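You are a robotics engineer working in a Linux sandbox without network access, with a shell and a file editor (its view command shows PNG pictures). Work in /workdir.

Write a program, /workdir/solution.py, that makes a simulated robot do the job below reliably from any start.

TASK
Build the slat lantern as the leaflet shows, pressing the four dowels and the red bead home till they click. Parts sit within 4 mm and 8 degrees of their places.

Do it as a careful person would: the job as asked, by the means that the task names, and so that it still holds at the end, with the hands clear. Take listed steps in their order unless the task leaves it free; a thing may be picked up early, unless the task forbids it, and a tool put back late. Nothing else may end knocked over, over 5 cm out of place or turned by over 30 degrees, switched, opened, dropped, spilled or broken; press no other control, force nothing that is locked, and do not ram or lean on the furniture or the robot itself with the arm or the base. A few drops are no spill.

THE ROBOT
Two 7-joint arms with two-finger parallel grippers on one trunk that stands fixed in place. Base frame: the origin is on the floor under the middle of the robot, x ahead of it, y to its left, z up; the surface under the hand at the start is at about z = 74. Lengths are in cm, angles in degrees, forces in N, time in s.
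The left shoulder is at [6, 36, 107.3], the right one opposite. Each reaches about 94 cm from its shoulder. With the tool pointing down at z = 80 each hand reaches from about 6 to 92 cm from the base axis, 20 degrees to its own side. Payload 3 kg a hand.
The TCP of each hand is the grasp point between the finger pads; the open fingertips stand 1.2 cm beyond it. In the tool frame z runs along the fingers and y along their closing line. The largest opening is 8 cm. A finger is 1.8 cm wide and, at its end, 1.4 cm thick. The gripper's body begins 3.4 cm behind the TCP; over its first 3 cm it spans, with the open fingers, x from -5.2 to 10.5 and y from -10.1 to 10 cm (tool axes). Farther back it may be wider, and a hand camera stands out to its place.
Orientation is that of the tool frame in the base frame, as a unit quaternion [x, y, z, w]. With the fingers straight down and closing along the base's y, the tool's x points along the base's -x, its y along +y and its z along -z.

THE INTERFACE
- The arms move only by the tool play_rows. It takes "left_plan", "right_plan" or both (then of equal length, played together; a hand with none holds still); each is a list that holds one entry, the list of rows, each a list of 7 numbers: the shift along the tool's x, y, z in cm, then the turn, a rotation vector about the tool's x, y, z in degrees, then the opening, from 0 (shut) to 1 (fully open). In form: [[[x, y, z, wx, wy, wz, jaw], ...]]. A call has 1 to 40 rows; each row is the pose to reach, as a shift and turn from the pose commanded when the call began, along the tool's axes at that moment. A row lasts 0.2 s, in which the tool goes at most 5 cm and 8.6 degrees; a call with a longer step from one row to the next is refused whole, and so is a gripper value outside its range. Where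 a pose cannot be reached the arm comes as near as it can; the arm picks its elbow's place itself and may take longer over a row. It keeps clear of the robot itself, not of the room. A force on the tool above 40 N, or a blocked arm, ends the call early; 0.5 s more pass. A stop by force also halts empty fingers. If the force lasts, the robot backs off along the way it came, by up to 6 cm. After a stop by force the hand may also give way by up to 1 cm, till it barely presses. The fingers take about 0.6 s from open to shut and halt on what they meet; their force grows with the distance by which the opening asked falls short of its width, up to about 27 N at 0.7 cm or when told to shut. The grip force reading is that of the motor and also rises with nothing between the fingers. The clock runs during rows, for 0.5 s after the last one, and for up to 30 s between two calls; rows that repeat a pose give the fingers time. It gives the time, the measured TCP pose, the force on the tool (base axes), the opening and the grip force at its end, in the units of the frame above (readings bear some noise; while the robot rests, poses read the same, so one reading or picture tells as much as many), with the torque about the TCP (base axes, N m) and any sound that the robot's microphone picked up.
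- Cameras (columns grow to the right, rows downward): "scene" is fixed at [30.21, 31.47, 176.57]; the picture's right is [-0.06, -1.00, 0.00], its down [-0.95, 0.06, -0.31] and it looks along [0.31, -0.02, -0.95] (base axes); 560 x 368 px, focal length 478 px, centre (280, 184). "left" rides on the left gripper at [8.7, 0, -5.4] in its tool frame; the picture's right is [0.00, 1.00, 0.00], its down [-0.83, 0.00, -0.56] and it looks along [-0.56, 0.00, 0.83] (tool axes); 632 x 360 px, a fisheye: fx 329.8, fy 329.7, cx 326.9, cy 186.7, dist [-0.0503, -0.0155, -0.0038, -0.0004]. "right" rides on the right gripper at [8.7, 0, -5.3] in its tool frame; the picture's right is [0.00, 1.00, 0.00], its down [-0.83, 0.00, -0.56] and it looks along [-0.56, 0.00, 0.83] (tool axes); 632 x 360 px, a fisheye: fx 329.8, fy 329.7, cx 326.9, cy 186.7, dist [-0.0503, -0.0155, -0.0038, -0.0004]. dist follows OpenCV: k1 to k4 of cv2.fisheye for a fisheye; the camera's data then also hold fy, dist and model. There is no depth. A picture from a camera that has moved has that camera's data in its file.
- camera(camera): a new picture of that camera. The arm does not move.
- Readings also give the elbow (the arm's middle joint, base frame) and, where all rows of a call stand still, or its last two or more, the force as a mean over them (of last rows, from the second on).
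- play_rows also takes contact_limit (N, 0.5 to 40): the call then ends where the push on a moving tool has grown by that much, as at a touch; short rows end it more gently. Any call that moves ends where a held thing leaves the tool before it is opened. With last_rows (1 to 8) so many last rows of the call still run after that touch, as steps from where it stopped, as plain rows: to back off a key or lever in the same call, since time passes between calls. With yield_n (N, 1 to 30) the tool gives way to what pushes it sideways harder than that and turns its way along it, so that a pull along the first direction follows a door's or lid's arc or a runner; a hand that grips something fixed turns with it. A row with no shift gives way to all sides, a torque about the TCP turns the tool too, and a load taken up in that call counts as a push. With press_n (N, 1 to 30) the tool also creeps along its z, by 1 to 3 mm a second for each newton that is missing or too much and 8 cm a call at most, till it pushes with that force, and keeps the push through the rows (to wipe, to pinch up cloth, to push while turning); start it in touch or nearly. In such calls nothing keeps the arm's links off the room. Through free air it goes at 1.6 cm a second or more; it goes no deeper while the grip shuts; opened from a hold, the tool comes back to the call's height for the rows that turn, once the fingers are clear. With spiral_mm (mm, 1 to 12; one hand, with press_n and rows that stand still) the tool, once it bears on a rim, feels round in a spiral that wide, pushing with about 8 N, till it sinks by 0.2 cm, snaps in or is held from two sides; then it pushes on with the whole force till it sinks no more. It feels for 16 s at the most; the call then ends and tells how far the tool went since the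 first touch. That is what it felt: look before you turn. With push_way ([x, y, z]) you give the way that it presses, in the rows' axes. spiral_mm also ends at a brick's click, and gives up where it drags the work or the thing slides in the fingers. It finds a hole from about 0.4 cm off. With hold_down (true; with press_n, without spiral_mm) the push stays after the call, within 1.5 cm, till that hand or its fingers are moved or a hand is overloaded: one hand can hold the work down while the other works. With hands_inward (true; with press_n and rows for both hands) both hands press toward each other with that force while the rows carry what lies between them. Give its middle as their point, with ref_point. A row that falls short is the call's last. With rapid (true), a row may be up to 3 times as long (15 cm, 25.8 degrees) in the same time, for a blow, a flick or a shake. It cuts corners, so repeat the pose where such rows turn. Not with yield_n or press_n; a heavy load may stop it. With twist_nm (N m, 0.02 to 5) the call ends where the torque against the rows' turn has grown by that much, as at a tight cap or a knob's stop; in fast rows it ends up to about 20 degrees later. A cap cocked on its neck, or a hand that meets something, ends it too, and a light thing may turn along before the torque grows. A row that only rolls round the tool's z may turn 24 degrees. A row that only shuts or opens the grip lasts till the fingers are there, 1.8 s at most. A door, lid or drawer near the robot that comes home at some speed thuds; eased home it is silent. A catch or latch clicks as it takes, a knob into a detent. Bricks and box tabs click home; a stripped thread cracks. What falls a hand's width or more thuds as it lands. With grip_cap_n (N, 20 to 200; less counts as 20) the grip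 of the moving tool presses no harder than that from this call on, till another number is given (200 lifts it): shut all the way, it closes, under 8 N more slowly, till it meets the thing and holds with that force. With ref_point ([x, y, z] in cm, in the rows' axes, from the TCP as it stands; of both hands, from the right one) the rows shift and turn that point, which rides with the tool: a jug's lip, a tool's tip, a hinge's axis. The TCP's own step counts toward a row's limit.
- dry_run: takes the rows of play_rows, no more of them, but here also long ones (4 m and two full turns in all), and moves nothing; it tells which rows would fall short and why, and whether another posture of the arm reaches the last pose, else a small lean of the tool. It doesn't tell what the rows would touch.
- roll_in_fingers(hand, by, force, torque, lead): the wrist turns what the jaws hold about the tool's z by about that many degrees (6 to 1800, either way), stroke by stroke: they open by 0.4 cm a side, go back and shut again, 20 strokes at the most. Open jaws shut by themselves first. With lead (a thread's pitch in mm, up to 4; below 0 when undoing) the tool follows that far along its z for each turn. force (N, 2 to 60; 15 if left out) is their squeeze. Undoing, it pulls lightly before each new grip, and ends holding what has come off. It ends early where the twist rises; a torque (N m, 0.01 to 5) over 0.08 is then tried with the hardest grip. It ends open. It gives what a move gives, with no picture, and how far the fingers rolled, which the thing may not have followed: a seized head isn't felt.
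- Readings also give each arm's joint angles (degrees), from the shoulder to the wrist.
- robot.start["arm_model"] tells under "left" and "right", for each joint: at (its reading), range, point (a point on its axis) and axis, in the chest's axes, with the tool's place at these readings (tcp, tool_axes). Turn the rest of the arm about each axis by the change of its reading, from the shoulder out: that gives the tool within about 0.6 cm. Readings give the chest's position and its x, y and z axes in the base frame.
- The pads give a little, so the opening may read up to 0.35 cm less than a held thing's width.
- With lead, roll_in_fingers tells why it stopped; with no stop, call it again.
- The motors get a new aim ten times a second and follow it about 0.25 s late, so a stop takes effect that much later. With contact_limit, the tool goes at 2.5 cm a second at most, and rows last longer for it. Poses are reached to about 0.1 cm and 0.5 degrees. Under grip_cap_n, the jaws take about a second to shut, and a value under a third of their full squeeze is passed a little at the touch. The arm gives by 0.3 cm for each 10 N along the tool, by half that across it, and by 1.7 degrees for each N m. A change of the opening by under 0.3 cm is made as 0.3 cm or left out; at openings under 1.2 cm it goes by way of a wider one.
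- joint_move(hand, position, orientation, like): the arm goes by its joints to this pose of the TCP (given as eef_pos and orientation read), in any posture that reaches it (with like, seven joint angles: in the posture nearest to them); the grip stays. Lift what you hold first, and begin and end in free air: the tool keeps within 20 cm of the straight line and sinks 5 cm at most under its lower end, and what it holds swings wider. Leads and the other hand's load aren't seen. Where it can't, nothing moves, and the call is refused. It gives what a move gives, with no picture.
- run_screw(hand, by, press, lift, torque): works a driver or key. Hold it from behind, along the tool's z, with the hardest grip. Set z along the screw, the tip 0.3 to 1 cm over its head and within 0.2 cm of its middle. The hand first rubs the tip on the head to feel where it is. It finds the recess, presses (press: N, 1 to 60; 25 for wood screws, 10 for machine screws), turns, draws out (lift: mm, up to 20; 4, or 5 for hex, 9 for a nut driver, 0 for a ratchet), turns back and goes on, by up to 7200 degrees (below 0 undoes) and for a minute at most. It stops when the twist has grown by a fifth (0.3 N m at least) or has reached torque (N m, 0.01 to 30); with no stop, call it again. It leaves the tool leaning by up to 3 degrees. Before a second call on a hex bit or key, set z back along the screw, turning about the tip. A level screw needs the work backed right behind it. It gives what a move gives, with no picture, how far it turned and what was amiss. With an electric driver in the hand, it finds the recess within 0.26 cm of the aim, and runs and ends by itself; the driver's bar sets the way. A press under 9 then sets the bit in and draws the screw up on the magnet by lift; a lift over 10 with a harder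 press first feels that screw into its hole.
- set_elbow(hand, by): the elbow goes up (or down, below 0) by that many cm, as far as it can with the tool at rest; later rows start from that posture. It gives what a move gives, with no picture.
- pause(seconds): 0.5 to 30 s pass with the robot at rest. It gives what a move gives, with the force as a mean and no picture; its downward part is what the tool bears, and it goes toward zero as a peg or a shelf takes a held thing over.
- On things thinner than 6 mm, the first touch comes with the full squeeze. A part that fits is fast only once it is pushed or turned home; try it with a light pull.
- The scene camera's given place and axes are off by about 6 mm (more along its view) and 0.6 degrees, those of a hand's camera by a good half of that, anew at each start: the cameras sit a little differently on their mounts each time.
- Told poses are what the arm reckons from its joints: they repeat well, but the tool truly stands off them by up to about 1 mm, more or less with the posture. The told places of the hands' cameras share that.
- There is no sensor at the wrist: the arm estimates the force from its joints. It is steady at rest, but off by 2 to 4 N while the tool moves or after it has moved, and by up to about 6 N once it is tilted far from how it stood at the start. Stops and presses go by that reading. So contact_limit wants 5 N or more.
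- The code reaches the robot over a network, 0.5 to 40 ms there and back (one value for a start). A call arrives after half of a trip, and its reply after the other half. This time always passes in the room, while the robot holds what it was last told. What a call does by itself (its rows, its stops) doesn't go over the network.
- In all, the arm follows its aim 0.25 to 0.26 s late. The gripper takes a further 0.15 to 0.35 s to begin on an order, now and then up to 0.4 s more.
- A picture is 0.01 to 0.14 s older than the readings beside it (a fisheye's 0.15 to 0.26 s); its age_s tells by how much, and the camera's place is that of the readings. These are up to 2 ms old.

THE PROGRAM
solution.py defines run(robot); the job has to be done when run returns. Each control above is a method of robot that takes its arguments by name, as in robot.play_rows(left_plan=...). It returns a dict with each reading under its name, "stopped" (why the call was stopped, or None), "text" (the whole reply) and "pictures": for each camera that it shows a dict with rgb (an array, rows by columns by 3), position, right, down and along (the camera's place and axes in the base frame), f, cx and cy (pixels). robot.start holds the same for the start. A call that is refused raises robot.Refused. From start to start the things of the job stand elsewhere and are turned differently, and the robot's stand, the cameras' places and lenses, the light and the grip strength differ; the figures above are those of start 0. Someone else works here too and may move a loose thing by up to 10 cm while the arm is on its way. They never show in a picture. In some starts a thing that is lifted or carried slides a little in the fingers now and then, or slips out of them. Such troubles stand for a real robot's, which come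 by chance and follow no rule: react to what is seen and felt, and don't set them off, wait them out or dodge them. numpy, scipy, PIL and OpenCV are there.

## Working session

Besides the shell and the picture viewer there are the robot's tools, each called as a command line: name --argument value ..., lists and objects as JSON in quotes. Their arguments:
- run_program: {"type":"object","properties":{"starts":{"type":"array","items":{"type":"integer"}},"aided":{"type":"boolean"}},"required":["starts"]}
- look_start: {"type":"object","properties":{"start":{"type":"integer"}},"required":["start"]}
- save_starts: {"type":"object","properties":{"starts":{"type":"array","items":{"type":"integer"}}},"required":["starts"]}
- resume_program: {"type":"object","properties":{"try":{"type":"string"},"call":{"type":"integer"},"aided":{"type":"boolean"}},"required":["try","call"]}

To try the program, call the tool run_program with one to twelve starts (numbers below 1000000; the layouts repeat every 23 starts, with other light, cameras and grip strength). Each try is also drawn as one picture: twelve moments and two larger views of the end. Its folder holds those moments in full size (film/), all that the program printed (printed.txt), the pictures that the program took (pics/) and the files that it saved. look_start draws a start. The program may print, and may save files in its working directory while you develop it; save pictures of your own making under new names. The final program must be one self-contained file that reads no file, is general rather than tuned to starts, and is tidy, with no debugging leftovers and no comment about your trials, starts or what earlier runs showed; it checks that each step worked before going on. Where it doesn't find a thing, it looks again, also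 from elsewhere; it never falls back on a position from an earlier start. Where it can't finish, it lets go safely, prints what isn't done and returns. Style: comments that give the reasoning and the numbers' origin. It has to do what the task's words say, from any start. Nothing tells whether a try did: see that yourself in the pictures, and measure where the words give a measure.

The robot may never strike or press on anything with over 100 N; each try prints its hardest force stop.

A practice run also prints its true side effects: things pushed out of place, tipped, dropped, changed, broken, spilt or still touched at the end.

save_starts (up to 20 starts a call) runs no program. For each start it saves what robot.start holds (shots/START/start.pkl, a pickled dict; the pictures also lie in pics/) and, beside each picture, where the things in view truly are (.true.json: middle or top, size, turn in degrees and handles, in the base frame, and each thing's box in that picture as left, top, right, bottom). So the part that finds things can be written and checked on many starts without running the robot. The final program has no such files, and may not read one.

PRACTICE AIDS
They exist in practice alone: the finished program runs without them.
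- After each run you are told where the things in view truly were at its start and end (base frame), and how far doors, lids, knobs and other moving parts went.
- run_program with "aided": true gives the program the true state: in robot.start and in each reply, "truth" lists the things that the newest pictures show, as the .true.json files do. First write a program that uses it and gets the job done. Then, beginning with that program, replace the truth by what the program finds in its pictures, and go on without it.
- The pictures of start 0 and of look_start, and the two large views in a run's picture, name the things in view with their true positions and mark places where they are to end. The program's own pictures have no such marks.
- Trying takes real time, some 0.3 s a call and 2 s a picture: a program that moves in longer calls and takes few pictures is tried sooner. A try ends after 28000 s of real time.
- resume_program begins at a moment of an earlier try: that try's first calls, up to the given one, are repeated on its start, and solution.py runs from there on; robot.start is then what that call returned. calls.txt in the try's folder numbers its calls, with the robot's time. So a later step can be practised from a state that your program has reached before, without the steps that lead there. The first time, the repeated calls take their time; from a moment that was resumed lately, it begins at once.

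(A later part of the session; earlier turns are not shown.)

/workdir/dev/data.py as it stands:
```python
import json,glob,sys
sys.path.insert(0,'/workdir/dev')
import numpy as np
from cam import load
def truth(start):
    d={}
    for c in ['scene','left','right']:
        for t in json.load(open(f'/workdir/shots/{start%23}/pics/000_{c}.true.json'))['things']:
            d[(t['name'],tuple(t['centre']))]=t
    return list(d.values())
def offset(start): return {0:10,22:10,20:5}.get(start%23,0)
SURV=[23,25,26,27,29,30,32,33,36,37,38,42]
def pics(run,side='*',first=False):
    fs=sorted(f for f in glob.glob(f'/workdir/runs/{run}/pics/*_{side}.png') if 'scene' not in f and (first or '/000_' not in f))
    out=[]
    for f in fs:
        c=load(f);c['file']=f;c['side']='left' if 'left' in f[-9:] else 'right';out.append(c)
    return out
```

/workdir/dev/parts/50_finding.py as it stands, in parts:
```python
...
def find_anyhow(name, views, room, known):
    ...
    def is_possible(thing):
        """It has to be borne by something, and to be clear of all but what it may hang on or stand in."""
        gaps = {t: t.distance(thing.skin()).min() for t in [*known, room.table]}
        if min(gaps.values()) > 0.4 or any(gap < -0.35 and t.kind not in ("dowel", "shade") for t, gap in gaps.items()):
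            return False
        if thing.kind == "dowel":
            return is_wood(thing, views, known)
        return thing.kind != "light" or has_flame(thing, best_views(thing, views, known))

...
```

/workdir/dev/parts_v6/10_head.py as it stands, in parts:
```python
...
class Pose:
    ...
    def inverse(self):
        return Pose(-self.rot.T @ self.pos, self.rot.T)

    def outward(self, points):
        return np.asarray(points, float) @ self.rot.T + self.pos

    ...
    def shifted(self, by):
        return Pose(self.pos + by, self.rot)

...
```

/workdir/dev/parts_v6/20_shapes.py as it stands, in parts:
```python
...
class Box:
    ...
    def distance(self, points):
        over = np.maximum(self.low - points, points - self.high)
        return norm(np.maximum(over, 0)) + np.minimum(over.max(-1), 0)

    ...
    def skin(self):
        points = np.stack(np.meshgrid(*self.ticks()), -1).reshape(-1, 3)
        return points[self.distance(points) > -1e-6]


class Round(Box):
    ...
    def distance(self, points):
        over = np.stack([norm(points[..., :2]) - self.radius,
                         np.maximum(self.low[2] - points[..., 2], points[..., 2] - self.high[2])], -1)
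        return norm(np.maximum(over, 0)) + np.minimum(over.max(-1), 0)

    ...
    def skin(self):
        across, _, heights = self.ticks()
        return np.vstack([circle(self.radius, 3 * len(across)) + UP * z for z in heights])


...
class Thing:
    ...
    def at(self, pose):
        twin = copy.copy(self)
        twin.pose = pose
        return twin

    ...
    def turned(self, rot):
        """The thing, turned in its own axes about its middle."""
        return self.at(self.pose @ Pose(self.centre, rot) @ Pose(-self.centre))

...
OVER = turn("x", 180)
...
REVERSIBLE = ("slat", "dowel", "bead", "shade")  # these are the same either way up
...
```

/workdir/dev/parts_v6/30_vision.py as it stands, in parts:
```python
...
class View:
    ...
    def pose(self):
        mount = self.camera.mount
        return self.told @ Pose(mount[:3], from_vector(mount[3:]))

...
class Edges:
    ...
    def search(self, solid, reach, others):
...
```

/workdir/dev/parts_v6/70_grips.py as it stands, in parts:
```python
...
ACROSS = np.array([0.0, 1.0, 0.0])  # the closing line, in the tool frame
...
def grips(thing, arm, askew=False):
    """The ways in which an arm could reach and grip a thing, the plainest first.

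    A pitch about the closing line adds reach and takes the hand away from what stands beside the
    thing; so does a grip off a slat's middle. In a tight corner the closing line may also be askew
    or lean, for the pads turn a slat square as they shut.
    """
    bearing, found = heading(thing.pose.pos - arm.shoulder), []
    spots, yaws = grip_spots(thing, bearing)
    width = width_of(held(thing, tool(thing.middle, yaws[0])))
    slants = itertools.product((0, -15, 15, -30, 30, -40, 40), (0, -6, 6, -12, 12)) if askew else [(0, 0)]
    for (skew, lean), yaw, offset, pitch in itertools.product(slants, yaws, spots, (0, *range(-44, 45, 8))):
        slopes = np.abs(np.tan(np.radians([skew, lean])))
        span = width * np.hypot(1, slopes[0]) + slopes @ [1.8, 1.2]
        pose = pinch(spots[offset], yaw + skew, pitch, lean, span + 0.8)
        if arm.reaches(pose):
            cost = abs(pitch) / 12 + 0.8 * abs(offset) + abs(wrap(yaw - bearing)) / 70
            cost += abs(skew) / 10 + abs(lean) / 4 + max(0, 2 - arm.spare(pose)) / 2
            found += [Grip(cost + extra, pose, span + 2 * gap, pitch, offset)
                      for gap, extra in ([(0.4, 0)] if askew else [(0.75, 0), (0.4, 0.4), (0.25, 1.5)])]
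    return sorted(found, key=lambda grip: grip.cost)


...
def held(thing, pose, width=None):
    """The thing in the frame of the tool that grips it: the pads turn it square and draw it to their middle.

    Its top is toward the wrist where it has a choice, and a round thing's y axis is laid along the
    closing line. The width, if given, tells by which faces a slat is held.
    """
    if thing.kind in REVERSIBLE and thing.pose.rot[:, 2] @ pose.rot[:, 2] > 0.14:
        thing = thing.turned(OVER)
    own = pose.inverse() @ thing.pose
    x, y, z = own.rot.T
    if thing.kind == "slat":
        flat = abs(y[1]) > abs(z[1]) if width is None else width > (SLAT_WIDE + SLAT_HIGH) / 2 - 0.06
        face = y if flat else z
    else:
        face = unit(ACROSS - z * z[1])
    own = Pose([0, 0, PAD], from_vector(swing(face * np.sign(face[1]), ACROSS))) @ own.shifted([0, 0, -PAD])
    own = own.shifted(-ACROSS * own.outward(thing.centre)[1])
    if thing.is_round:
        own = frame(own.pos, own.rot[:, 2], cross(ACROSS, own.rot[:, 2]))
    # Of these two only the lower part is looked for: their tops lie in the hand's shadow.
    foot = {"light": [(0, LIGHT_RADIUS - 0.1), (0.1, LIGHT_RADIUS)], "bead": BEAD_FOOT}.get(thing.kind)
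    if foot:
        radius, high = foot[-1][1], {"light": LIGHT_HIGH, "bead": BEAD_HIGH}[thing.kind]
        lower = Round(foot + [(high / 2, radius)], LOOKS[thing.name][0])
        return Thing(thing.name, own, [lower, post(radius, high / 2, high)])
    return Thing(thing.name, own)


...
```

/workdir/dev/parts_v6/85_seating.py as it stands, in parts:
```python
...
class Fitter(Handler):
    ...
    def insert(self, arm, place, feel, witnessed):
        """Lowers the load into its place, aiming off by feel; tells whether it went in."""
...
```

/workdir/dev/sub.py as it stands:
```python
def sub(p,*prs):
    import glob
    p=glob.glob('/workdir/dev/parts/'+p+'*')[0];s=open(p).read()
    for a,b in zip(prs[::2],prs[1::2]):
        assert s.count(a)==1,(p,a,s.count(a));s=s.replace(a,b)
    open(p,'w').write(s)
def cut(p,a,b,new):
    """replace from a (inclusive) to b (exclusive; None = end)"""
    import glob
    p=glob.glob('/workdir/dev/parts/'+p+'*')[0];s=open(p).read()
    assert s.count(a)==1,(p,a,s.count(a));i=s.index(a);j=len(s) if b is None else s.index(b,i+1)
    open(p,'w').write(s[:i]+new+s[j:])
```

```bash
cd /workdir && cat dev/tr.sh dev/fallen.py; cat dev/plan_test.py dev/plan_all.sh; cat dev/x_drop.py
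```

```text
#!/bin/bash
# tr.sh RUN [grep pattern]
sed 's/; the commanded pose now.*got//; s/the force on the tool changed by as much as was asked/touch/; s/stopped in row \([0-9]*\) (\(left\|right\) hand):/stop@\1/' /workdir/runs/$1*/trace.txt | grep -E "${2:-.}" | cut -c1-${3:-260}
import sys,re,time; sys.path.insert(0,'/workdir/dev')
import lib
from lib import *
def cases(runs):
    """(run, drop call, end call, name, where) for each injected or real drop"""
    out=[]
    for run in runs:
        L=open(f'/workdir/runs/{run}/trace.txt').read().splitlines();last=None;src=None
        for l in L:
            c=int(l[1:l.index(']')])
            m=re.search(r'===== .* : \w+ (.*) (left|right) \[(.*?)\]',l)
            if m: src=(m.group(1),np.array(m.group(3).split(),float));last=c
            m=re.search(r'\] missing (.*?) (\(|None)',l)
            if m and src and m.group(1)==src[0] and last is not None: out.append((run,last,c,*src));last=None
    return out
def load(case):
    run,a,c,name,pos=case;b=builder(run,a);t=min([t for t in b.things if t.name==name],key=lambda t:norm(t.pose.pos-pos))
    (b.loose if t in b.loose else b.seated).remove(t)
    cp=callpics(run);ks=[k for k in cp if a<k<=c][-10:];st,cams=laststate(run,a)
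    V=[mkview(ld(cp[k]),cams,reading(run,k,ld(cp[k])['side'])[2]) for k in ks]
    for arm in (b.left,b.right): arm.joints,arm.pose,arm.width=reading(run,c,arm.side)
    return b,V,name
RUNS=[os.path.basename(r) for r in sorted(glob.glob('/workdir/runs/023_*'))]
if __name__=='__main__':
    C=cases(RUNS if not sys.argv[1:] or not sys.argv[1].startswith('0') or len(sys.argv[1])<3 else [os.path.basename(r) for r in sorted(glob.glob('/workdir/runs/'+sys.argv.pop(1)+'*'))]);ims=[]
    for i,c in enumerate(C):
        if sys.argv[1:] and str(i) not in sys.argv[1:]: continue
        b,V,name=load(c);t0=time.time();S=[]
        lib.trace=lambda *a:S.append(a)
        f=find_anyhow(name,V,b.room,b.things)
        print(i,c[0],c[2],name,f'{time.time()-t0:.0f}s',f and (f.middle.round(1),round(f.pose.tilt),bool(f.rests)),[(float(s),*m.round(1).tolist(),t) for s,m,t,r in S[-1][2]][:4],[(a[1].round(1).tolist(),round(float(a[2]),2)) for a in S[:-1]],flush=True)
        if f:
            for v in best_views(f,V,b.things,2): ims.append(crop(v,draw(v,[f],1,others=b.things),f.middle,1,110))
    if ims: sheet(ims,6)
import sys,time; sys.path.insert(0,'/workdir/dev')
from lib import *
class R: pass
LEAF={3:(84,19.2),14:(84,17.3)}
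def walk(arm,way,pace=2.5):
    n=0
    for st in way:
        if isinstance(st,Pose):
            for p in arm.line(arm.pose,st,pace)+[st]: arm.joints=arm.linkage.follow(arm.joints,p)
            arm.pose=st
        else: arm.pose,arm.joints=st;n+=1
    return n
def setup(s):
    r=R();r.start=pickle.load(open(f'/workdir/shots/{s}/start.pkl','rb'))
    P=Builder(r);o=offset(s);f=LEAF.get(s,(83.4,16))
    P.room=Room(standing(51.95,51.75+o),standing(f[0],f[1]+o))
    P.loose=[t for t in truethings(s) if t.name!='dowel'];rack=Thing('rack',standing(79.5,-6.5+o,90));P.loose.append(rack)
    P.seated=[Seated('dowel',rack,Pose([k*4,0,.4])) for k in(-1.5,-.5,.5,1.5)]
    for c in SURV:
        if c%23==s: P.loose+=[Thing(n,Pose(p,r)) for n,p,r in pickle.load(open(f'/workdir/dev/cal/cal{c}.pkl','rb'))[1] if n=='bead']
    if not P.named('bead'): P.loose.append(Thing('bead',next(P.spots(Thing('bead',standing(0,0)),UPRIGHT))))
    walk(P.right,[P.right.rest]);walk(P.left,[tool([56,22,105],0,8)])
    for arm in (P.left,P.right):
        for x,y,z,yaw,pitch in LOOKOUTS[arm.side]:
            if go(P,arm,arm.drawn_in(P.room.corner@tool([x,y,z],yaw,pitch)))=='!': print('no lookout',arm.side,x,y)
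        go(P,arm,arm.rest)
    return P
def go(P,arm,goal,then=()):
    w=P.route(arm,goal,then);L=''
    if not w: w=P.route_by_leap(arm,goal,then);L='LEAP'
    if not w: walk(arm,[goal]);return '!'
    top=max(p.pos[2] for p in w if isinstance(p,Pose))-max(arm.pose.pos[2],goal.pos[2])
    n=walk(arm,w);TW.append(abs(arm.joints[2]));J6.append(arm.joints[5])
    return L+'~'*n+(f'^{top:.0f}' if arm.load and top>2.6 else '')
TW=[];J6=[]
def act(P,name,log):
    try: o=P.next_option(name)
    except Trouble: log.append(f'NONE({name}@{[tuple(t.pose.pos[:2].round(1).tolist()) for t in P.named(name)]})');raise
    t=o.thing;A=o.arm;tag=f'{t.name[0]+t.name.split()[-1][0]}{"R" if A is P.right else ""}'+(f'p{o.grip.pitch}' if o.grip.pitch else '')+(f'o{o.grip.offset}' if o.grip.offset else '')
    B=P.other(A)
    if not B.pose.close_to(B.rest): tag+=go(P,B,B.rest).replace('!','!park')
    A.width=o.grip.opening
    tag+=go(P,A,A.drawn_in(approach(o.grip.pose)[0]),[o.grip.pose]).replace('!','!route');walk(A,[o.grip.pose])
    if o.action=='push':
        pu,L=o.goal;w=t.pose.rot@pu.way;e=o.grip.pose.shifted(w*(L+.3));walk(A,[e,approach(e)[0]])
        t.pose=pushed(t,pu,L).pose;log.append(f'PUSH{(w*L)[:2].round().astype(int)}{"@%.1f"%pu.spot[0] if pu.spot[0] else ""}:{tag}');return False
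    load=held(t,o.grip.pose);A.width=width_of(load)
    (P.loose if t in P.loose else P.seated).remove(t)
    walk(A,[lift_off(t,o.grip.pose)]);A.load=load
    try:
        if o.action=='shift':
            p=o.goal;e=p@load.pose.inverse()
            tag+=go(P,A,e.lifted(1+SLIDE),[e]).replace('!','!carry');walk(A,[e,approach(e)[0]])
            t=Thing(t.name,p) if isinstance(t,Seated) else t;t.pose=p;t.pose=t.laid(t.middle,UPRIGHT).pose if 5<p.tilt<30 else p;P.loose.append(t);log.append('SHIFT'+('' if t.stands else 'end' if t.pose.rot[2,0]**2>.9 else 'side')+':'+tag+str(t.pose.pos[:2].round().astype(int)));return False
        pl=o.goal;e=P.base.pose@pl@load.pose.inverse()
        tag+=go(P,A,e.lifted(entry(t.name)[0]+AIM-pl.pos[2])).replace('!','!carry');e=e.lifted(entry(t.name)[1]-pl.pos[2]);walk(A,[e,A.drawn_in(approach(e)[0])])
        P.seated.append(Seated(t.name,P.base,pl));log.append(tag if tag[2:] else '.');return True
    finally: A.load=None
def whole(P,log,most=60):
    skip=set()
    for k in range(most):
        names=[n for n in P.open_steps() if n not in skip]
        if not names: return
        try: act(P,names[0],log)
        except Trouble:
            if names[0] not in('tea light','green slat'): return
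            skip.add(names[0]);P.loose=[t for t in P.loose if t.name!=names[0]]
    log.append('LOOP')
if __name__=='__main__':
  for s in [int(a) for a in sys.argv[1:]]:
    t0=time.time();P=setup(s);log=[];whole(P,log)
    print(s,f'{time.time()-t0:.0f}s tw{max(TW):.0f} j6>{min(J6):.0f}',' '.join(log),flush=True)
#!/bin/bash
cd /workdir; L="${@:-$(seq 0 22)}"
echo $L | tr ' ' '\n' | OMP_NUM_THREADS=1 xargs -P2 -I{} sh -c 'timeout 900 python3 dev/plan_test.py {} 2>&1 | tail -3 | grep . || echo {} TIMEOUT' | sort -n | sed 's/ddp12 ddp20 ddp28 ddp36/D4/'
_play = Arm.play
_rng = [None]
_drops = Counter()
DROP = {"dowel": 0.3, "slat": 0.45, "roof": 0.5, "bead": 0.5, "light": 0.3}
def _dropping(self, poses, **options):
    if _rng[0] is None: _rng[0] = np.random.default_rng(int(self.robot.start["pictures"]["scene"]["rgb"].sum()) % 100000)
    r = _rng[0]
    if self.load is not None and self.source is not _drops.get("last") and len(poses) > 6 and not options and self.source.name != "shade":
        _drops["last"] = self.source
        fresh = isinstance(self.source, Seated) or self.source.stands
        if fresh and _drops[self.load.name] < 2 and r.random() < DROP[self.load.kind]:
            _drops[self.load.name] += 1
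            k = int(r.integers(2, len(poses) - 1))
            _play(self, poses[:k])
            trace("INJECT drop", self.load.name, self.carried().middle)
            self.jaw = min(1, (self.width + 1.2) / 8); _play(self, [self.pose] * 4); self.jaw = 0; _play(self, [self.pose] * 4)
            return "injected"
    return _play(self, poses, **options)
Arm.play = _dropping
```

```bash
cd /workdir && cat dev/lib.py
```

```text
import glob,sys
sys.path.insert(0,'/workdir/dev')
for _f in sorted(glob.glob('/workdir/dev/parts/*.py')): exec(compile(open(_f).read(),_f,'exec'))
from data import truth,offset,SURV,pics
from PIL import Image
np.set_printoptions(precision=3,suppress=True,linewidth=200)
NOM=Pose([8.66,0,-5.29],np.array([[0,1,0],[-0.8272,0,-0.5619],[-0.5619,0,0.8272]]).T)
def mkview(c,cams,width=8):
    v=View(c,cams[c['side']]); tool=v.told@NOM.inverse()
    v.hands=[fingers(width,0.2).at(tool)]; v.file=c['file']; return v
def truethings(s):
    out=[]
    for t in truth(s):
        n=t['name'].replace('lantern ','').replace('battery ','').replace('cut bottle ','')
        out.append(Thing(n,standing(t['centre'][0],t['centre'][1],t['yaw'],t['foot_top_z'][0])))
    return out
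def draw(view,things,k=2,edges=(),others=()):
    im=cv2.resize(view.rgb.astype(np.uint8),None,fx=k,fy=k,interpolation=cv2.INTER_CUBIC)
    for t in things:
        for s in t.solids:
            p,n=outline(s,t.pose,view,3);P=t.pose.outward(p);P=P[view.shows(P,[o for o in others if o is not t])]
            for u in view.project(P): cv2.circle(im,tuple(((u+.5)*k-.5).round().astype(int)),0 if k<2 else 1,(0,255,255),-1)
    for e in edges:
        if e.view is view:
            for u in e.pixels: cv2.circle(im,tuple(((u+.5)*k-.5).round().astype(int)),1,(255,0,255),-1)
    return im
def crop(view,im,P,k,r=100):
    u=((view.project(P)+.5)*k).astype(int);im=np.pad(im,((r,r),(r,r),(0,0)));u=np.clip(u,0,[im.shape[1]-2*r,im.shape[0]-2*r]);return im[u[1]:u[1]+2*r,u[0]:u[0]+2*r]
def sheet(ims,cols,path='/workdir/v/a.png',rot=True):
    ims=[i[::-1,::-1] if rot else i for i in ims];h=max(i.shape[0] for i in ims);w=max(i.shape[1] for i in ims)
    W=np.zeros((h*((len(ims)+cols-1)//cols),w*cols,3),np.uint8)
    for k,i in enumerate(ims): W[k//cols*h:k//cols*h+i.shape[0],k%cols*w:k%cols*w+i.shape[1]]=i
    Image.fromarray(W).save(path)
import pickle
def calibrated(s):
    m,T=pickle.load(open(f'/workdir/dev/cal/cal{s}.pkl','rb'))
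    cams={'left':Camera(),'right':Camera()}
    for k in cams: cams[k].mount=m[k]
    return cams,[mkview(c,cams) for c in pics(f'007_start{s}')],[Thing(n,Pose(p,r)) for n,p,r in T]
def rect(v,pose,hx,hy,res):
    X,Y=np.meshgrid(np.arange(-hx,hx,1/res),np.arange(-hy,hy,1/res))
    return sample(v.rgb,v.project(pose.outward(np.stack([X,Y,0*X],-1)))).astype(np.uint8).copy()
def side(v,p,hx,z0,z1,res,grid=1,yaw=None):
    """vertical plane through p facing the camera, with a cm grid"""
    d=np.array(p,float)-v.pose.pos;a=heading(d)-90 if yaw is None else yaw;u=turn('z',a)[:,0]
    X,Z=np.meshgrid(np.arange(-hx,hx,1/res),np.arange(z1,z0,-1/res))
    im=sample(v.rgb,v.project(np.array(p,float)+X[...,None]*u+Z[...,None]*UP)).astype(np.uint8).copy()
    for x in np.arange(-int(hx),hx,grid): im[::4,int(round((x+hx)*res))%im.shape[1]]=(0,255,255)
    for z in np.arange(0,z1,grid): im[int(round((z1-z)*res))%im.shape[0],::4]=(0,255,255)
    return im
def vray(v,uv):
    d=(np.array(uv,float)-v.centre)/v.focal;td=norm(d);th=td
    for _ in range(20): th=td/np.polyval([*v.lens[::-1],1],th*th)
    return v.pose.rot@np.r_[np.sin(th)*d/td,np.cos(th)]
def vtri(obs):
    A=np.zeros((3,3));b=np.zeros(3)
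    for v,uv in obs:
        d=vray(v,uv);M=np.eye(3)-np.outer(d,d);A+=M;b+=M@v.pose.pos
    return np.linalg.solve(A,b)
def vonz(v,uv,z):
    d=vray(v,uv);return v.pose.pos+d*(z-v.pose.pos[2])/d[2]
import json,os
def ld(f):
    c=json.load(open(f[:-4]+'.json'));c['rgb']=np.array(Image.open(f).convert('RGB'));c['file']=f;c['side']='left' if 'left' in os.path.basename(f) else 'right';return c
def state(path):
    st=pickle.load(open(path,'rb'));cams={'left':Camera(),'right':Camera()}
    for k,m in zip(cams,st['mounts']): cams[k].mount,cams[k].grey=m[0],m[1]
    return st,cams
def runpics(run,side='*'): return sorted(glob.glob(f'/workdir/runs/{run}/pics/*_{side}.png'))
def callpics(run):
    """call number -> picture file"""
    cs=[int(l.split()[0]) for l in open(f'/workdir/runs/{run}/calls.txt') if ' camera' in l]
    fs=sorted([f for f in glob.glob(f'/workdir/runs/{run}/pics/*.png') if not os.path.basename(f).startswith('000')],key=lambda f:int(os.path.basename(f).split('_')[0]))
    return dict(zip(cs[len(cs)-len(fs):],fs))
def laststate(run,call):
    fs=[f for f in sorted(glob.glob(f'/workdir/runs/{run}/state*.pkl')) if int(f[-8:-4])<=call]
    return state(fs[-1])
def callview(run,call,width=8):
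    st,cams=laststate(run,call);return mkview(ld(callpics(run)[call]),cams,width)
def statethings(st):
    L=[Thing(n,Pose(p,r)) for n,p,r in st['loose']]
    return L,[Seated(n,[t for t in L if t.name==h][0],Pose(p,r)) for n,h,p,r in st['seated']]
import re as _re
class _R: pass
def reading(run,call,side):
    """last joints, pose, width of an arm up to a call"""
    txt=open(f'/workdir/runs/{run}/replies.txt').read();best=None
    for m in _re.finditer(r'^\[(\d+)\] (.*?)(?=^\[\d+\] |\Z)',txt,_re.S|_re.M):
        if int(m.group(1))<=call and f'{side}_joint angles' in m.group(2): best=m.group(2)
    g=lambda k:np.array(eval(_re.search(side+'_'+k+r': (.*)',best).group(1)),float)
    return g('joint angles'),Pose(g('eef_pos'),Rotation.from_quat(g('orientation')).as_matrix()),float(g('width'))
def builder(run,call):
    """a Builder without a robot, as it stood at a call"""
    s=int(run.split('start')[1])%23;r=_R();r.start=pickle.load(open(f'/workdir/shots/{s}/start.pkl','rb'))
    b=Builder(r);st,cams=laststate(run,call);b.loose,b.seated=statethings(st);b.room=Room(Pose(st['room'][0]),Pose(st['room'][1]))
    for a in (b.left,b.right):
        a.camera=cams[a.side];a.joints,a.pose,a.width=reading(run,call,a.side)
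    return b
def trace(*a): pass
def snap(*a): pass
def tourviews(run,call,n=10,statecall=None):
    """the last n pictures up to a call"""
    cp=callpics(run);ks=[k for k in cp if k<=call][-n:];st,cams=laststate(run,statecall or call)
    return [mkview(ld(cp[k]),cams,reading(run,k,ld(cp[k])['side'])[2]) for k in ks]
```

```bash
cd /workdir && dev/tr.sh 025_start110 '=====|TROUBLE|load|missing|gripped' 200 | head -40; echo; dev/tr.sh 025_start111 '=====|TROUBLE|missing|anyhow' 220 | tail -32
```

```text
[25] ===== tea light : build tea light left [67.49  3.81 74.  ] 0 0 5.26 (0.00,0.00,2.40 r[  -0.   -0. -105.])
[32] gripped tea light 3.50 [-0.5 -1.   0.5] (-0.05,0.00,2.03 r[  0.  179.9  -0. ])
[35] load tea light 1.00 (0.07,0.01,-0.02 r[ 0.1 -1.6  0. ])
[40] ===== shade : shift blue slat left [75.44 26.75 74.  ] 0 0 3.30 (65.60,2.20,74.00 r[0. 0. 0.])
[46] gripped blue slat 1.74 [ 0.   0.3 -0.6] (-0.00,0.00,1.48 r[ -0.  179.8  -0. ])
[49] load blue slat 1.00 (0.02,0.00,-0.27 r[-0.1 -0.  -0.1])
[54] ===== shade : build shade left [60.63 14.32 74.  ] 0 0 7.30 (0.00,0.00,2.40 r[  -0.   -0. -105.])
[59] gripped shade 5.83 [1.9 0.2 0.7] (-0.11,-0.00,5.43 r[ -0.  179.8   0. ])
[62] load shade 0.34 (-1.99,0.07,0.23 r[-5.4 38.5  0. ])
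[64] load shade 0.21 (-4.19,-0.07,-0.93 r[ 3.8 33.8  0. ])
[64] TROUBLE the shade isn't seen as it should sit in the fingers
[69] TROUBLE too the left hand was stopped on its way (stop@18 touch)
[93] missing blue slat (60.53,22.20,74.00 r[  -0.    0. -179.]) 0.00
[95] load shade 0.31 (-1.30,-0.05,-0.17 r[ 4.4  2.7 -0. ])
[97] load shade 0.33 (-2.36,-0.08,-0.24 r[ 0.1 23.9 -0. ])
[98] TROUBLE there is no free way for the left hand
[98] TROUBLE too there is no room to put the shade down
[120] TROUBLE the shade can't be put in as it is held
[120] TROUBLE too there is no room to put the shade down
[143] TROUBLE the shade can't be put in as it is held
[143] TROUBLE too there is no room to put the shade down
[165] TROUBLE the shade can't be put in as it is held
[165] TROUBLE too there is no room to put the shade down
[187] TROUBLE the shade can't be put in as it is held
[187] TROUBLE too there is no room to put the shade down
[211] TROUBLE the shade can't be put in as it is held
[211] TROUBLE too there is no room to put the shade down
[233] TROUBLE the shade can't be put in as it is held
[233] TROUBLE too there is no room to put the shade down
[255] TROUBLE the shade can't be put in as it is held
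[255] TROUBLE too there is no room to put the shade down

[25] ===== tea light : shift tea light right [ 83.83 -19.17  74.  ] 4 0 5.26 (62.40,16.00,74.00 r[ 0.  0. 30.])
[41] ===== tea light : build tea light left [62.26 15.99 74.  ] 0 0 5.26 (0.00,0.00,2.40 r[  -0.   -0. -120.])
[57] ===== shade : shift orange slat left [73.57 32.48 74.  ] 0 0 3.30 (54.90,31.00,74.00 r[ -0.  -0. -90.])
[62] TROUBLE the orange slat isn't where it was
[84] anyhow orange slat [(0.83, array([76.41, 33.55, 74.75]), 0, True), (0.83, array([76.41, 33.55, 74.75]), 0, True), (0.83, array([76.41, 33.55, 74.75]), 0, True), (0.85, array([76.37, 33.48, 74.9 ]), 90, True), (0.85,
[84] missing orange slat (76.33,34.23,74.90 r[90.   2.4  2.4]) 90.00
[84] ===== shade : shift orange slat left [76.33 34.23 74.9 ] 0 0 2.30 (54.15,31.00,74.90 r[69.3 69.3 69.3])
[92] TROUBLE there is no room to put the orange slat down
[92] TROUBLE too there is no room to put the orange slat down
[115] TROUBLE there is no room to put the orange slat down
[115] TROUBLE too there is no room to put the orange slat down
[137] TROUBLE there is no room to put the orange slat down
[137] TROUBLE too there is no room to put the orange slat down
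[160] TROUBLE there is no room to put the orange slat down
[160] TROUBLE too there is no room to put the orange slat down
[183] TROUBLE there is no room to put the orange slat down
[183] TROUBLE too there is no room to put the orange slat down
[205] TROUBLE there is no room to put the orange slat down
[205] TROUBLE too there is no room to put the orange slat down
[227] TROUBLE there is no room to put the orange slat down
[227] TROUBLE too there is no room to put the orange slat down
[250] TROUBLE there is no room to put the orange slat down
[250] TROUBLE too there is no room to put the orange slat down
```

```bash
cd /workdir && dev/tr.sh 025_start114 '=====|TROUBLE|missing|anyhow|gripped' 220 | tail -62 | head -40
```

```text
[32] gripped tea light 3.51 [-1.4 -1.2  0.2] (0.36,-0.00,2.18 r[  -0.  -168.1   -0. ])
[41] ===== shade : shift blue slat left [76.03 37.59 74.  ] 0 0 3.30 (62.50,-7.40,74.00 r[0. 0. 0.])
[47] gripped blue slat 1.74 [ 0.7 -1.5 -0.1] (0.02,0.00,1.52 r[  0. 180.  -0.])
[56] ===== shade : build shade left [73.72  8.64 74.  ] 0 0 7.30 (0.00,0.00,2.40 r[  -0.   -0. -105.])
[61] gripped shade 5.90 [-0.2 -2.1  0.4] (-0.10,-0.00,5.38 r[  -0. -180.   -0.])
[69] ===== dowel : build dowel left [79.56 -2.64 74.4 ] 20 0 2.30 (-4.30,-4.30,0.95 r[  -0.   -0. -105.])
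[74] gripped dowel 0.78 [-0.2 -2.7  0. ] (3.02,-0.00,8.55 r[  -0.  -159.9   -0. ])
[95] ===== dowel : build dowel left [79.49  1.5  74.4 ] 12 0 2.30 (4.30,-4.30,0.95 r[  -0.   -0. -105.])
[101] gripped dowel 0.78 [ 1.4 -0.6  0. ] (1.72,-0.00,8.80 r[  -0.  -168.1   -0. ])
[120] ===== dowel : build dowel left [79.54  5.46 74.4 ] 4 0 2.30 (-4.30,4.30,0.95 r[  -0.   -0. -105.])
[126] gripped dowel 0.78 [ 1.1 -1.4  1.3] (0.55,-0.00,8.87 r[  -0. -176.   -0.])
[146] ===== dowel : build dowel left [79.55  9.47 74.4 ] 0 0 2.30 (4.30,4.30,0.95 r[  -0.   -0. -105.])
[152] gripped dowel 0.78 [ 0.5 -0.7  3.2] (0.03,-0.00,8.87 r[  -0.  -179.8   -0. ])
[172] ===== red slat : build red slat left [62.62 46.87 74.  ] 0 0 3.30 (0.00,-4.30,2.40 r[  0.   0. 180.])
[179] gripped red slat 1.74 [ 1.1 -3.1 -1.3] (-0.01,0.00,1.55 r[   0.  -179.8    0. ])
[188] ===== red slat : build red slat left [61.51 52.2  74.  ] 0 0 3.30 (0.00,4.30,2.40 r[0. 0. 0.])
[194] gripped red slat 1.74 [ 0.2 -0.7  0.2] (-0.01,-0.00,1.43 r[-180.     0.     0.4])
[203] ===== orange slat : build orange slat left [62.8  34.27 74.  ] 0 0 3.30 (-4.30,0.00,3.90 r[ -0.  -0. -90.])
[209] gripped orange slat 1.74 [-1.2 -1.4 -1. ] (-0.04,0.00,1.56 r[  0.  179.9  -0. ])
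[218] ===== orange slat : shift orange slat left [90.5  53.93 74.  ] 20 -4.70 4.79 (61.00,31.60,74.00 r[0. 0. 0.])
[225] gripped orange slat 0.00 [-0.7 -1.9 -1.3] (-2.47,-0.75,4.48 r[-51.4 -91.8 -91.8])
[227] TROUBLE the fingers missed the orange slat
[249] anyhow orange slat [(0.75, array([93.57, 52.55, 74.75]), 0, True), (0.82, array([74.01, 17.69, 78.65]), 1, False), (0.82, array([74.  , 17.69, 78.63]), 80, False), (0.74, array([74.05, 17.71, 78.55]), 80, False)]
[249] missing orange slat (74.01,17.70,77.90 r[ 0.5 -0.1  0.5]) 0.53
[249] ===== orange slat : shift orange slat right [74.01 17.7  77.9 ] -44 -4.70 3.30 (61.00,31.60,74.00 r[0. 0. 0.])
[256] gripped orange slat 1.74 [ 0.7 -0.5  1.3] (2.40,-0.00,4.70 r[-167.1    0.   -67. ])
[258] TROUBLE there is no free way for the right hand
[258] TROUBLE too there is no free way for the right hand
[279] anyhow roof []
[279] missing roof None None
[279] anyhow blue slat []
[279] missing blue slat None None
[279] TROUBLE the orange slat can't be put in as it is held
[279] TROUBLE too there is no free way for the right hand
[301] anyhow roof []
[301] missing roof None None
[301] anyhow blue slat [(0.98, array([62.63, 41.12, 74.75]), 0, True), (0.98, array([62.63, 41.11, 74.75]), 0, True), (1.03, array([62.61, 40.99, 74.9 ]), 90, True), (1.02, array([62.6, 41. , 74.9]), 90, True), (0.98, ar
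[301] missing blue slat (62.57,41.74,74.90 r[90.   2.2  2.2]) 90.00
[301] TROUBLE the orange slat can't be put in as it is held
[301] TROUBLE too there is no free way for the right hand
```

```bash
cd /workdir && cat > /tmp/e1.py <<'EOF'
import sys; sys.path.insert(0,'/workdir/dev')
from sub import *
# 2 askew grips
sub('70', '''        slopes = np.abs(np.tan(np.radians([skew, lean])))
''','''        if abs(offset) + abs(skew) / 25 > 5.35:  # one pad would miss the slat's end and squeeze it out
            continue
        slopes = np.abs(np.tan(np.radians([skew, lean])))
''')
# 4 flip after swing
sub('70','''    if thing.kind in REVERSIBLE and thing.pose.rot[:, 2] @ pose.rot[:, 2] > 0.14:
        thing = thing.turned(OVER)
    own = pose.inverse() @ thing.pose
''','''    own = pose.inverse() @ thing.pose
''','''    own = own.shifted(-ACROSS * own.outward(thing.centre)[1])
''','''    own = own.shifted(-ACROSS * own.outward(thing.centre)[1])
    if thing.kind in REVERSIBLE and own.rot[2, 2] > 0.14:
        own = thing.at(own).turned(OVER).pose
''')
# 1 duplicates
sub('50','''        gaps = {t: t.distance(thing.skin()).min() for t in [*known, room.table]}
        if min(gaps.values()) > 0.4 or any(gap < -0.35 and t.kind not in ("dowel", "shade") for t, gap in gaps.items()):
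            return False
''','''        gaps = {t: t.distance(thing.skin()).min() for t in [*known, room.table]}
        sunk = any(gap < -0.35 and t.kind not in ("dowel", "shade") for t, gap in gaps.items())
        twin = any(t.name == name and t.distance(thing.middle) < 0 for t in known)
        if min(gaps.values()) > 0.4 or sunk or twin:
            return False
''')
EOF
python3 /tmp/e1.py; cat runs/02[2-5]*/trace.txt | grep -E '\] load ' | sed -E 's/^\[[0-9]+\] load //; s/^[a-z]+ slat/slat/; s/tea light/light/' | awk '{print $1,$2}' | python3 -c "
import sys,collections,numpy as np
d=collections.defaultdict(list)
for l in sys.stdin: k,v=l.split();d[k].append(float(v))
for k,v in d.items(): print(k,len(v),np.percentile(v,[0,1,3,10,25,50,90]).round(2),sorted(v)[:14])
"
```

```text
light 48 [0.88 0.89 0.92 0.93 0.97 0.97 1.  ] [0.88, 0.91, 0.93, 0.93, 0.93, 0.93, 0.96, 0.96, 0.96, 0.96, 0.96, 0.97, 0.97, 0.97]
slat 490 [0.43 0.8  0.83 0.9  0.95 0.98 1.  ] [0.43, 0.77, 0.79, 0.79, 0.8, 0.8, 0.81, 0.81, 0.81, 0.81, 0.81, 0.82, 0.82, 0.83]
shade 37 [0.21 0.25 0.31 0.47 0.66 0.71 0.77] [0.21, 0.31, 0.33, 0.34, 0.55, 0.61, 0.62, 0.64, 0.64, 0.66, 0.66, 0.66, 0.66, 0.67]
dowel 129 [0.   0.23 0.59 0.68 0.76 0.82 0.92] [0.0, 0.11, 0.54, 0.55, 0.6, 0.62, 0.65, 0.66, 0.67, 0.68, 0.68, 0.68, 0.68, 0.68]
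roof 30 [0.64 0.64 0.64 0.67 0.72 0.81 0.93] [0.64, 0.64, 0.65, 0.67, 0.68, 0.69, 0.7, 0.72, 0.73, 0.74, 0.75, 0.75, 0.76, 0.76]
bead 25 [0.   0.13 0.39 0.56 0.64 0.71 1.  ] [0.0, 0.54, 0.55, 0.58, 0.58, 0.61, 0.64, 0.65, 0.68, 0.68, 0.69, 0.71, 0.71, 0.71]
```

```bash
cd /workdir && grep -E '\] load .* 0\.([0-4][0-9]) \(' runs/02[2-5]*/trace.txt | cut -c1-200; echo; grep -hE '\] load ' runs/02[2-5]*/trace.txt | python3 -c "
import sys,re
for l in sys.stdin:
    m=re.search(r'\(([-0-9.]+),([-0-9.]+),([-0-9.]+) r\[(.*)\]',l)
    p=[float(m.group(i)) for i in (1,2,3)];r=[float(x) for x in m.group(4).split()]
    if max(map(abs,p))>0.5 or max(map(abs,r))>4: print(l.strip())
"
```

```text
runs/022_start63/trace.txt:[386] load bead 0.00 (0.00,0.00,0.00 r[0. 0. 0.])
runs/023_start54/trace.txt:[268] load dowel 0.00 (0.00,0.00,0.00 r[0. 0. 0.])
runs/023_start63/trace.txt:[379] load orange slat 0.43 (0.09,-0.18,-0.07 r[ 0.  -1.4 -0.2])
runs/024_start70/trace.txt:[268] load dowel 0.11 (1.20,-0.02,0.29 r[ -2.4 -35.3  -0. ])
runs/025_start110/trace.txt:[62] load shade 0.34 (-1.99,0.07,0.23 r[-5.4 38.5  0. ])
runs/025_start110/trace.txt:[64] load shade 0.21 (-4.19,-0.07,-0.93 r[ 3.8 33.8  0. ])
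runs/025_start110/trace.txt:[95] load shade 0.31 (-1.30,-0.05,-0.17 r[ 4.4  2.7 -0. ])
runs/025_start110/trace.txt:[97] load shade 0.33 (-2.36,-0.08,-0.24 r[ 0.1 23.9 -0. ])

[429] load blue slat 0.90 (-0.12,0.19,-1.04 r[0.  2.6 0.1])
[332] load blue slat 0.96 (-0.03,0.12,-1.00 r[-0.2  0.3  0.1])
[338] load blue slat 0.97 (0.23,0.01,-0.01 r[ 0.1 -7.7  0.1])
[344] load blue slat 0.97 (0.20,0.04,0.02 r[ 0.  -7.7  0. ])
[385] load blue slat 0.98 (0.19,-0.16,0.06 r[ 0.1 -6.8 -0.2])
[402] load blue slat 0.99 (0.11,-0.00,0.08 r[ 0.1 -9.2  0.1])
[408] load blue slat 1.00 (0.13,-0.00,-0.01 r[ 0.1 -8.4 -0.1])
[418] load blue slat 0.97 (0.17,-0.01,0.04 r[-0.  -8.6 -0.1])
[470] load blue slat 0.97 (-0.15,0.00,0.05 r[0.2 9.2 0.1])
[476] load blue slat 0.99 (-0.17,0.03,0.05 r[-0.1  8.  -0.1])
[486] load blue slat 0.99 (-0.13,0.01,0.09 r[ 0.   8.7 -0. ])
[495] load blue slat 0.87 (-0.12,0.00,0.06 r[0.1 5.8 0. ])
[303] load yellow slat 0.95 (-0.68,0.16,-0.09 r[-0.1 -0.2 -0.3])
[412] load bead 1.00 (0.03,0.01,0.56 r[ 0.  0. -0.])
[154] load dowel 0.85 (1.92,-0.40,-1.06 r[ -2.6 -10.9  -0. ])
[157] load dowel 0.89 (0.02,0.02,-0.64 r[ 0.1 -0.3 -0. ])
[197] load dowel 0.86 (0.85,-0.00,-1.39 r[-0.1 -4.2 -0. ])
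[171] load dowel 0.79 (0.25,-0.03,-0.85 r[-0.1 -2.7 -0. ])
[174] load dowel 0.79 (-0.01,-0.00,-1.12 r[-0.1  0.2  0. ])
[443] load yellow slat 0.93 (-0.15,-0.03,-0.07 r[ 0.   7.5 -0.2])
[238] load dowel 0.80 (-1.03,0.12,0.07 r[-0.1  6.9  0. ])
[268] load dowel 0.11 (1.20,-0.02,0.29 r[ -2.4 -35.3  -0. ])
[271] load dowel 0.60 (4.28,-0.04,0.46 r[ 0.3 -9.6  0. ])
[188] load dowel 0.92 (0.24,-0.29,-1.00 r[-1.6  0.4  0. ])
[218] load dowel 0.84 (-0.17,0.09,-0.78 r[0.2 1.4 0. ])
[458] load orange slat 0.87 (0.03,0.11,0.22 r[-0.2  4.6 -0.3])
[51] load blue slat 1.00 (-0.17,0.05,-0.51 r[ 0.1 -0.1 -0.1])
[413] load roof 0.67 (0.01,0.27,-0.54 r[-0.9  5.1 -2.1])
[62] load shade 0.34 (-1.99,0.07,0.23 r[-5.4 38.5  0. ])
[64] load shade 0.21 (-4.19,-0.07,-0.93 r[ 3.8 33.8  0. ])
[95] load shade 0.31 (-1.30,-0.05,-0.17 r[ 4.4  2.7 -0. ])
[97] load shade 0.33 (-2.36,-0.08,-0.24 r[ 0.1 23.9 -0. ])
[320] load green slat 0.91 (-0.01,0.04,-0.92 r[ 0.2  0.3 -0.1])
```

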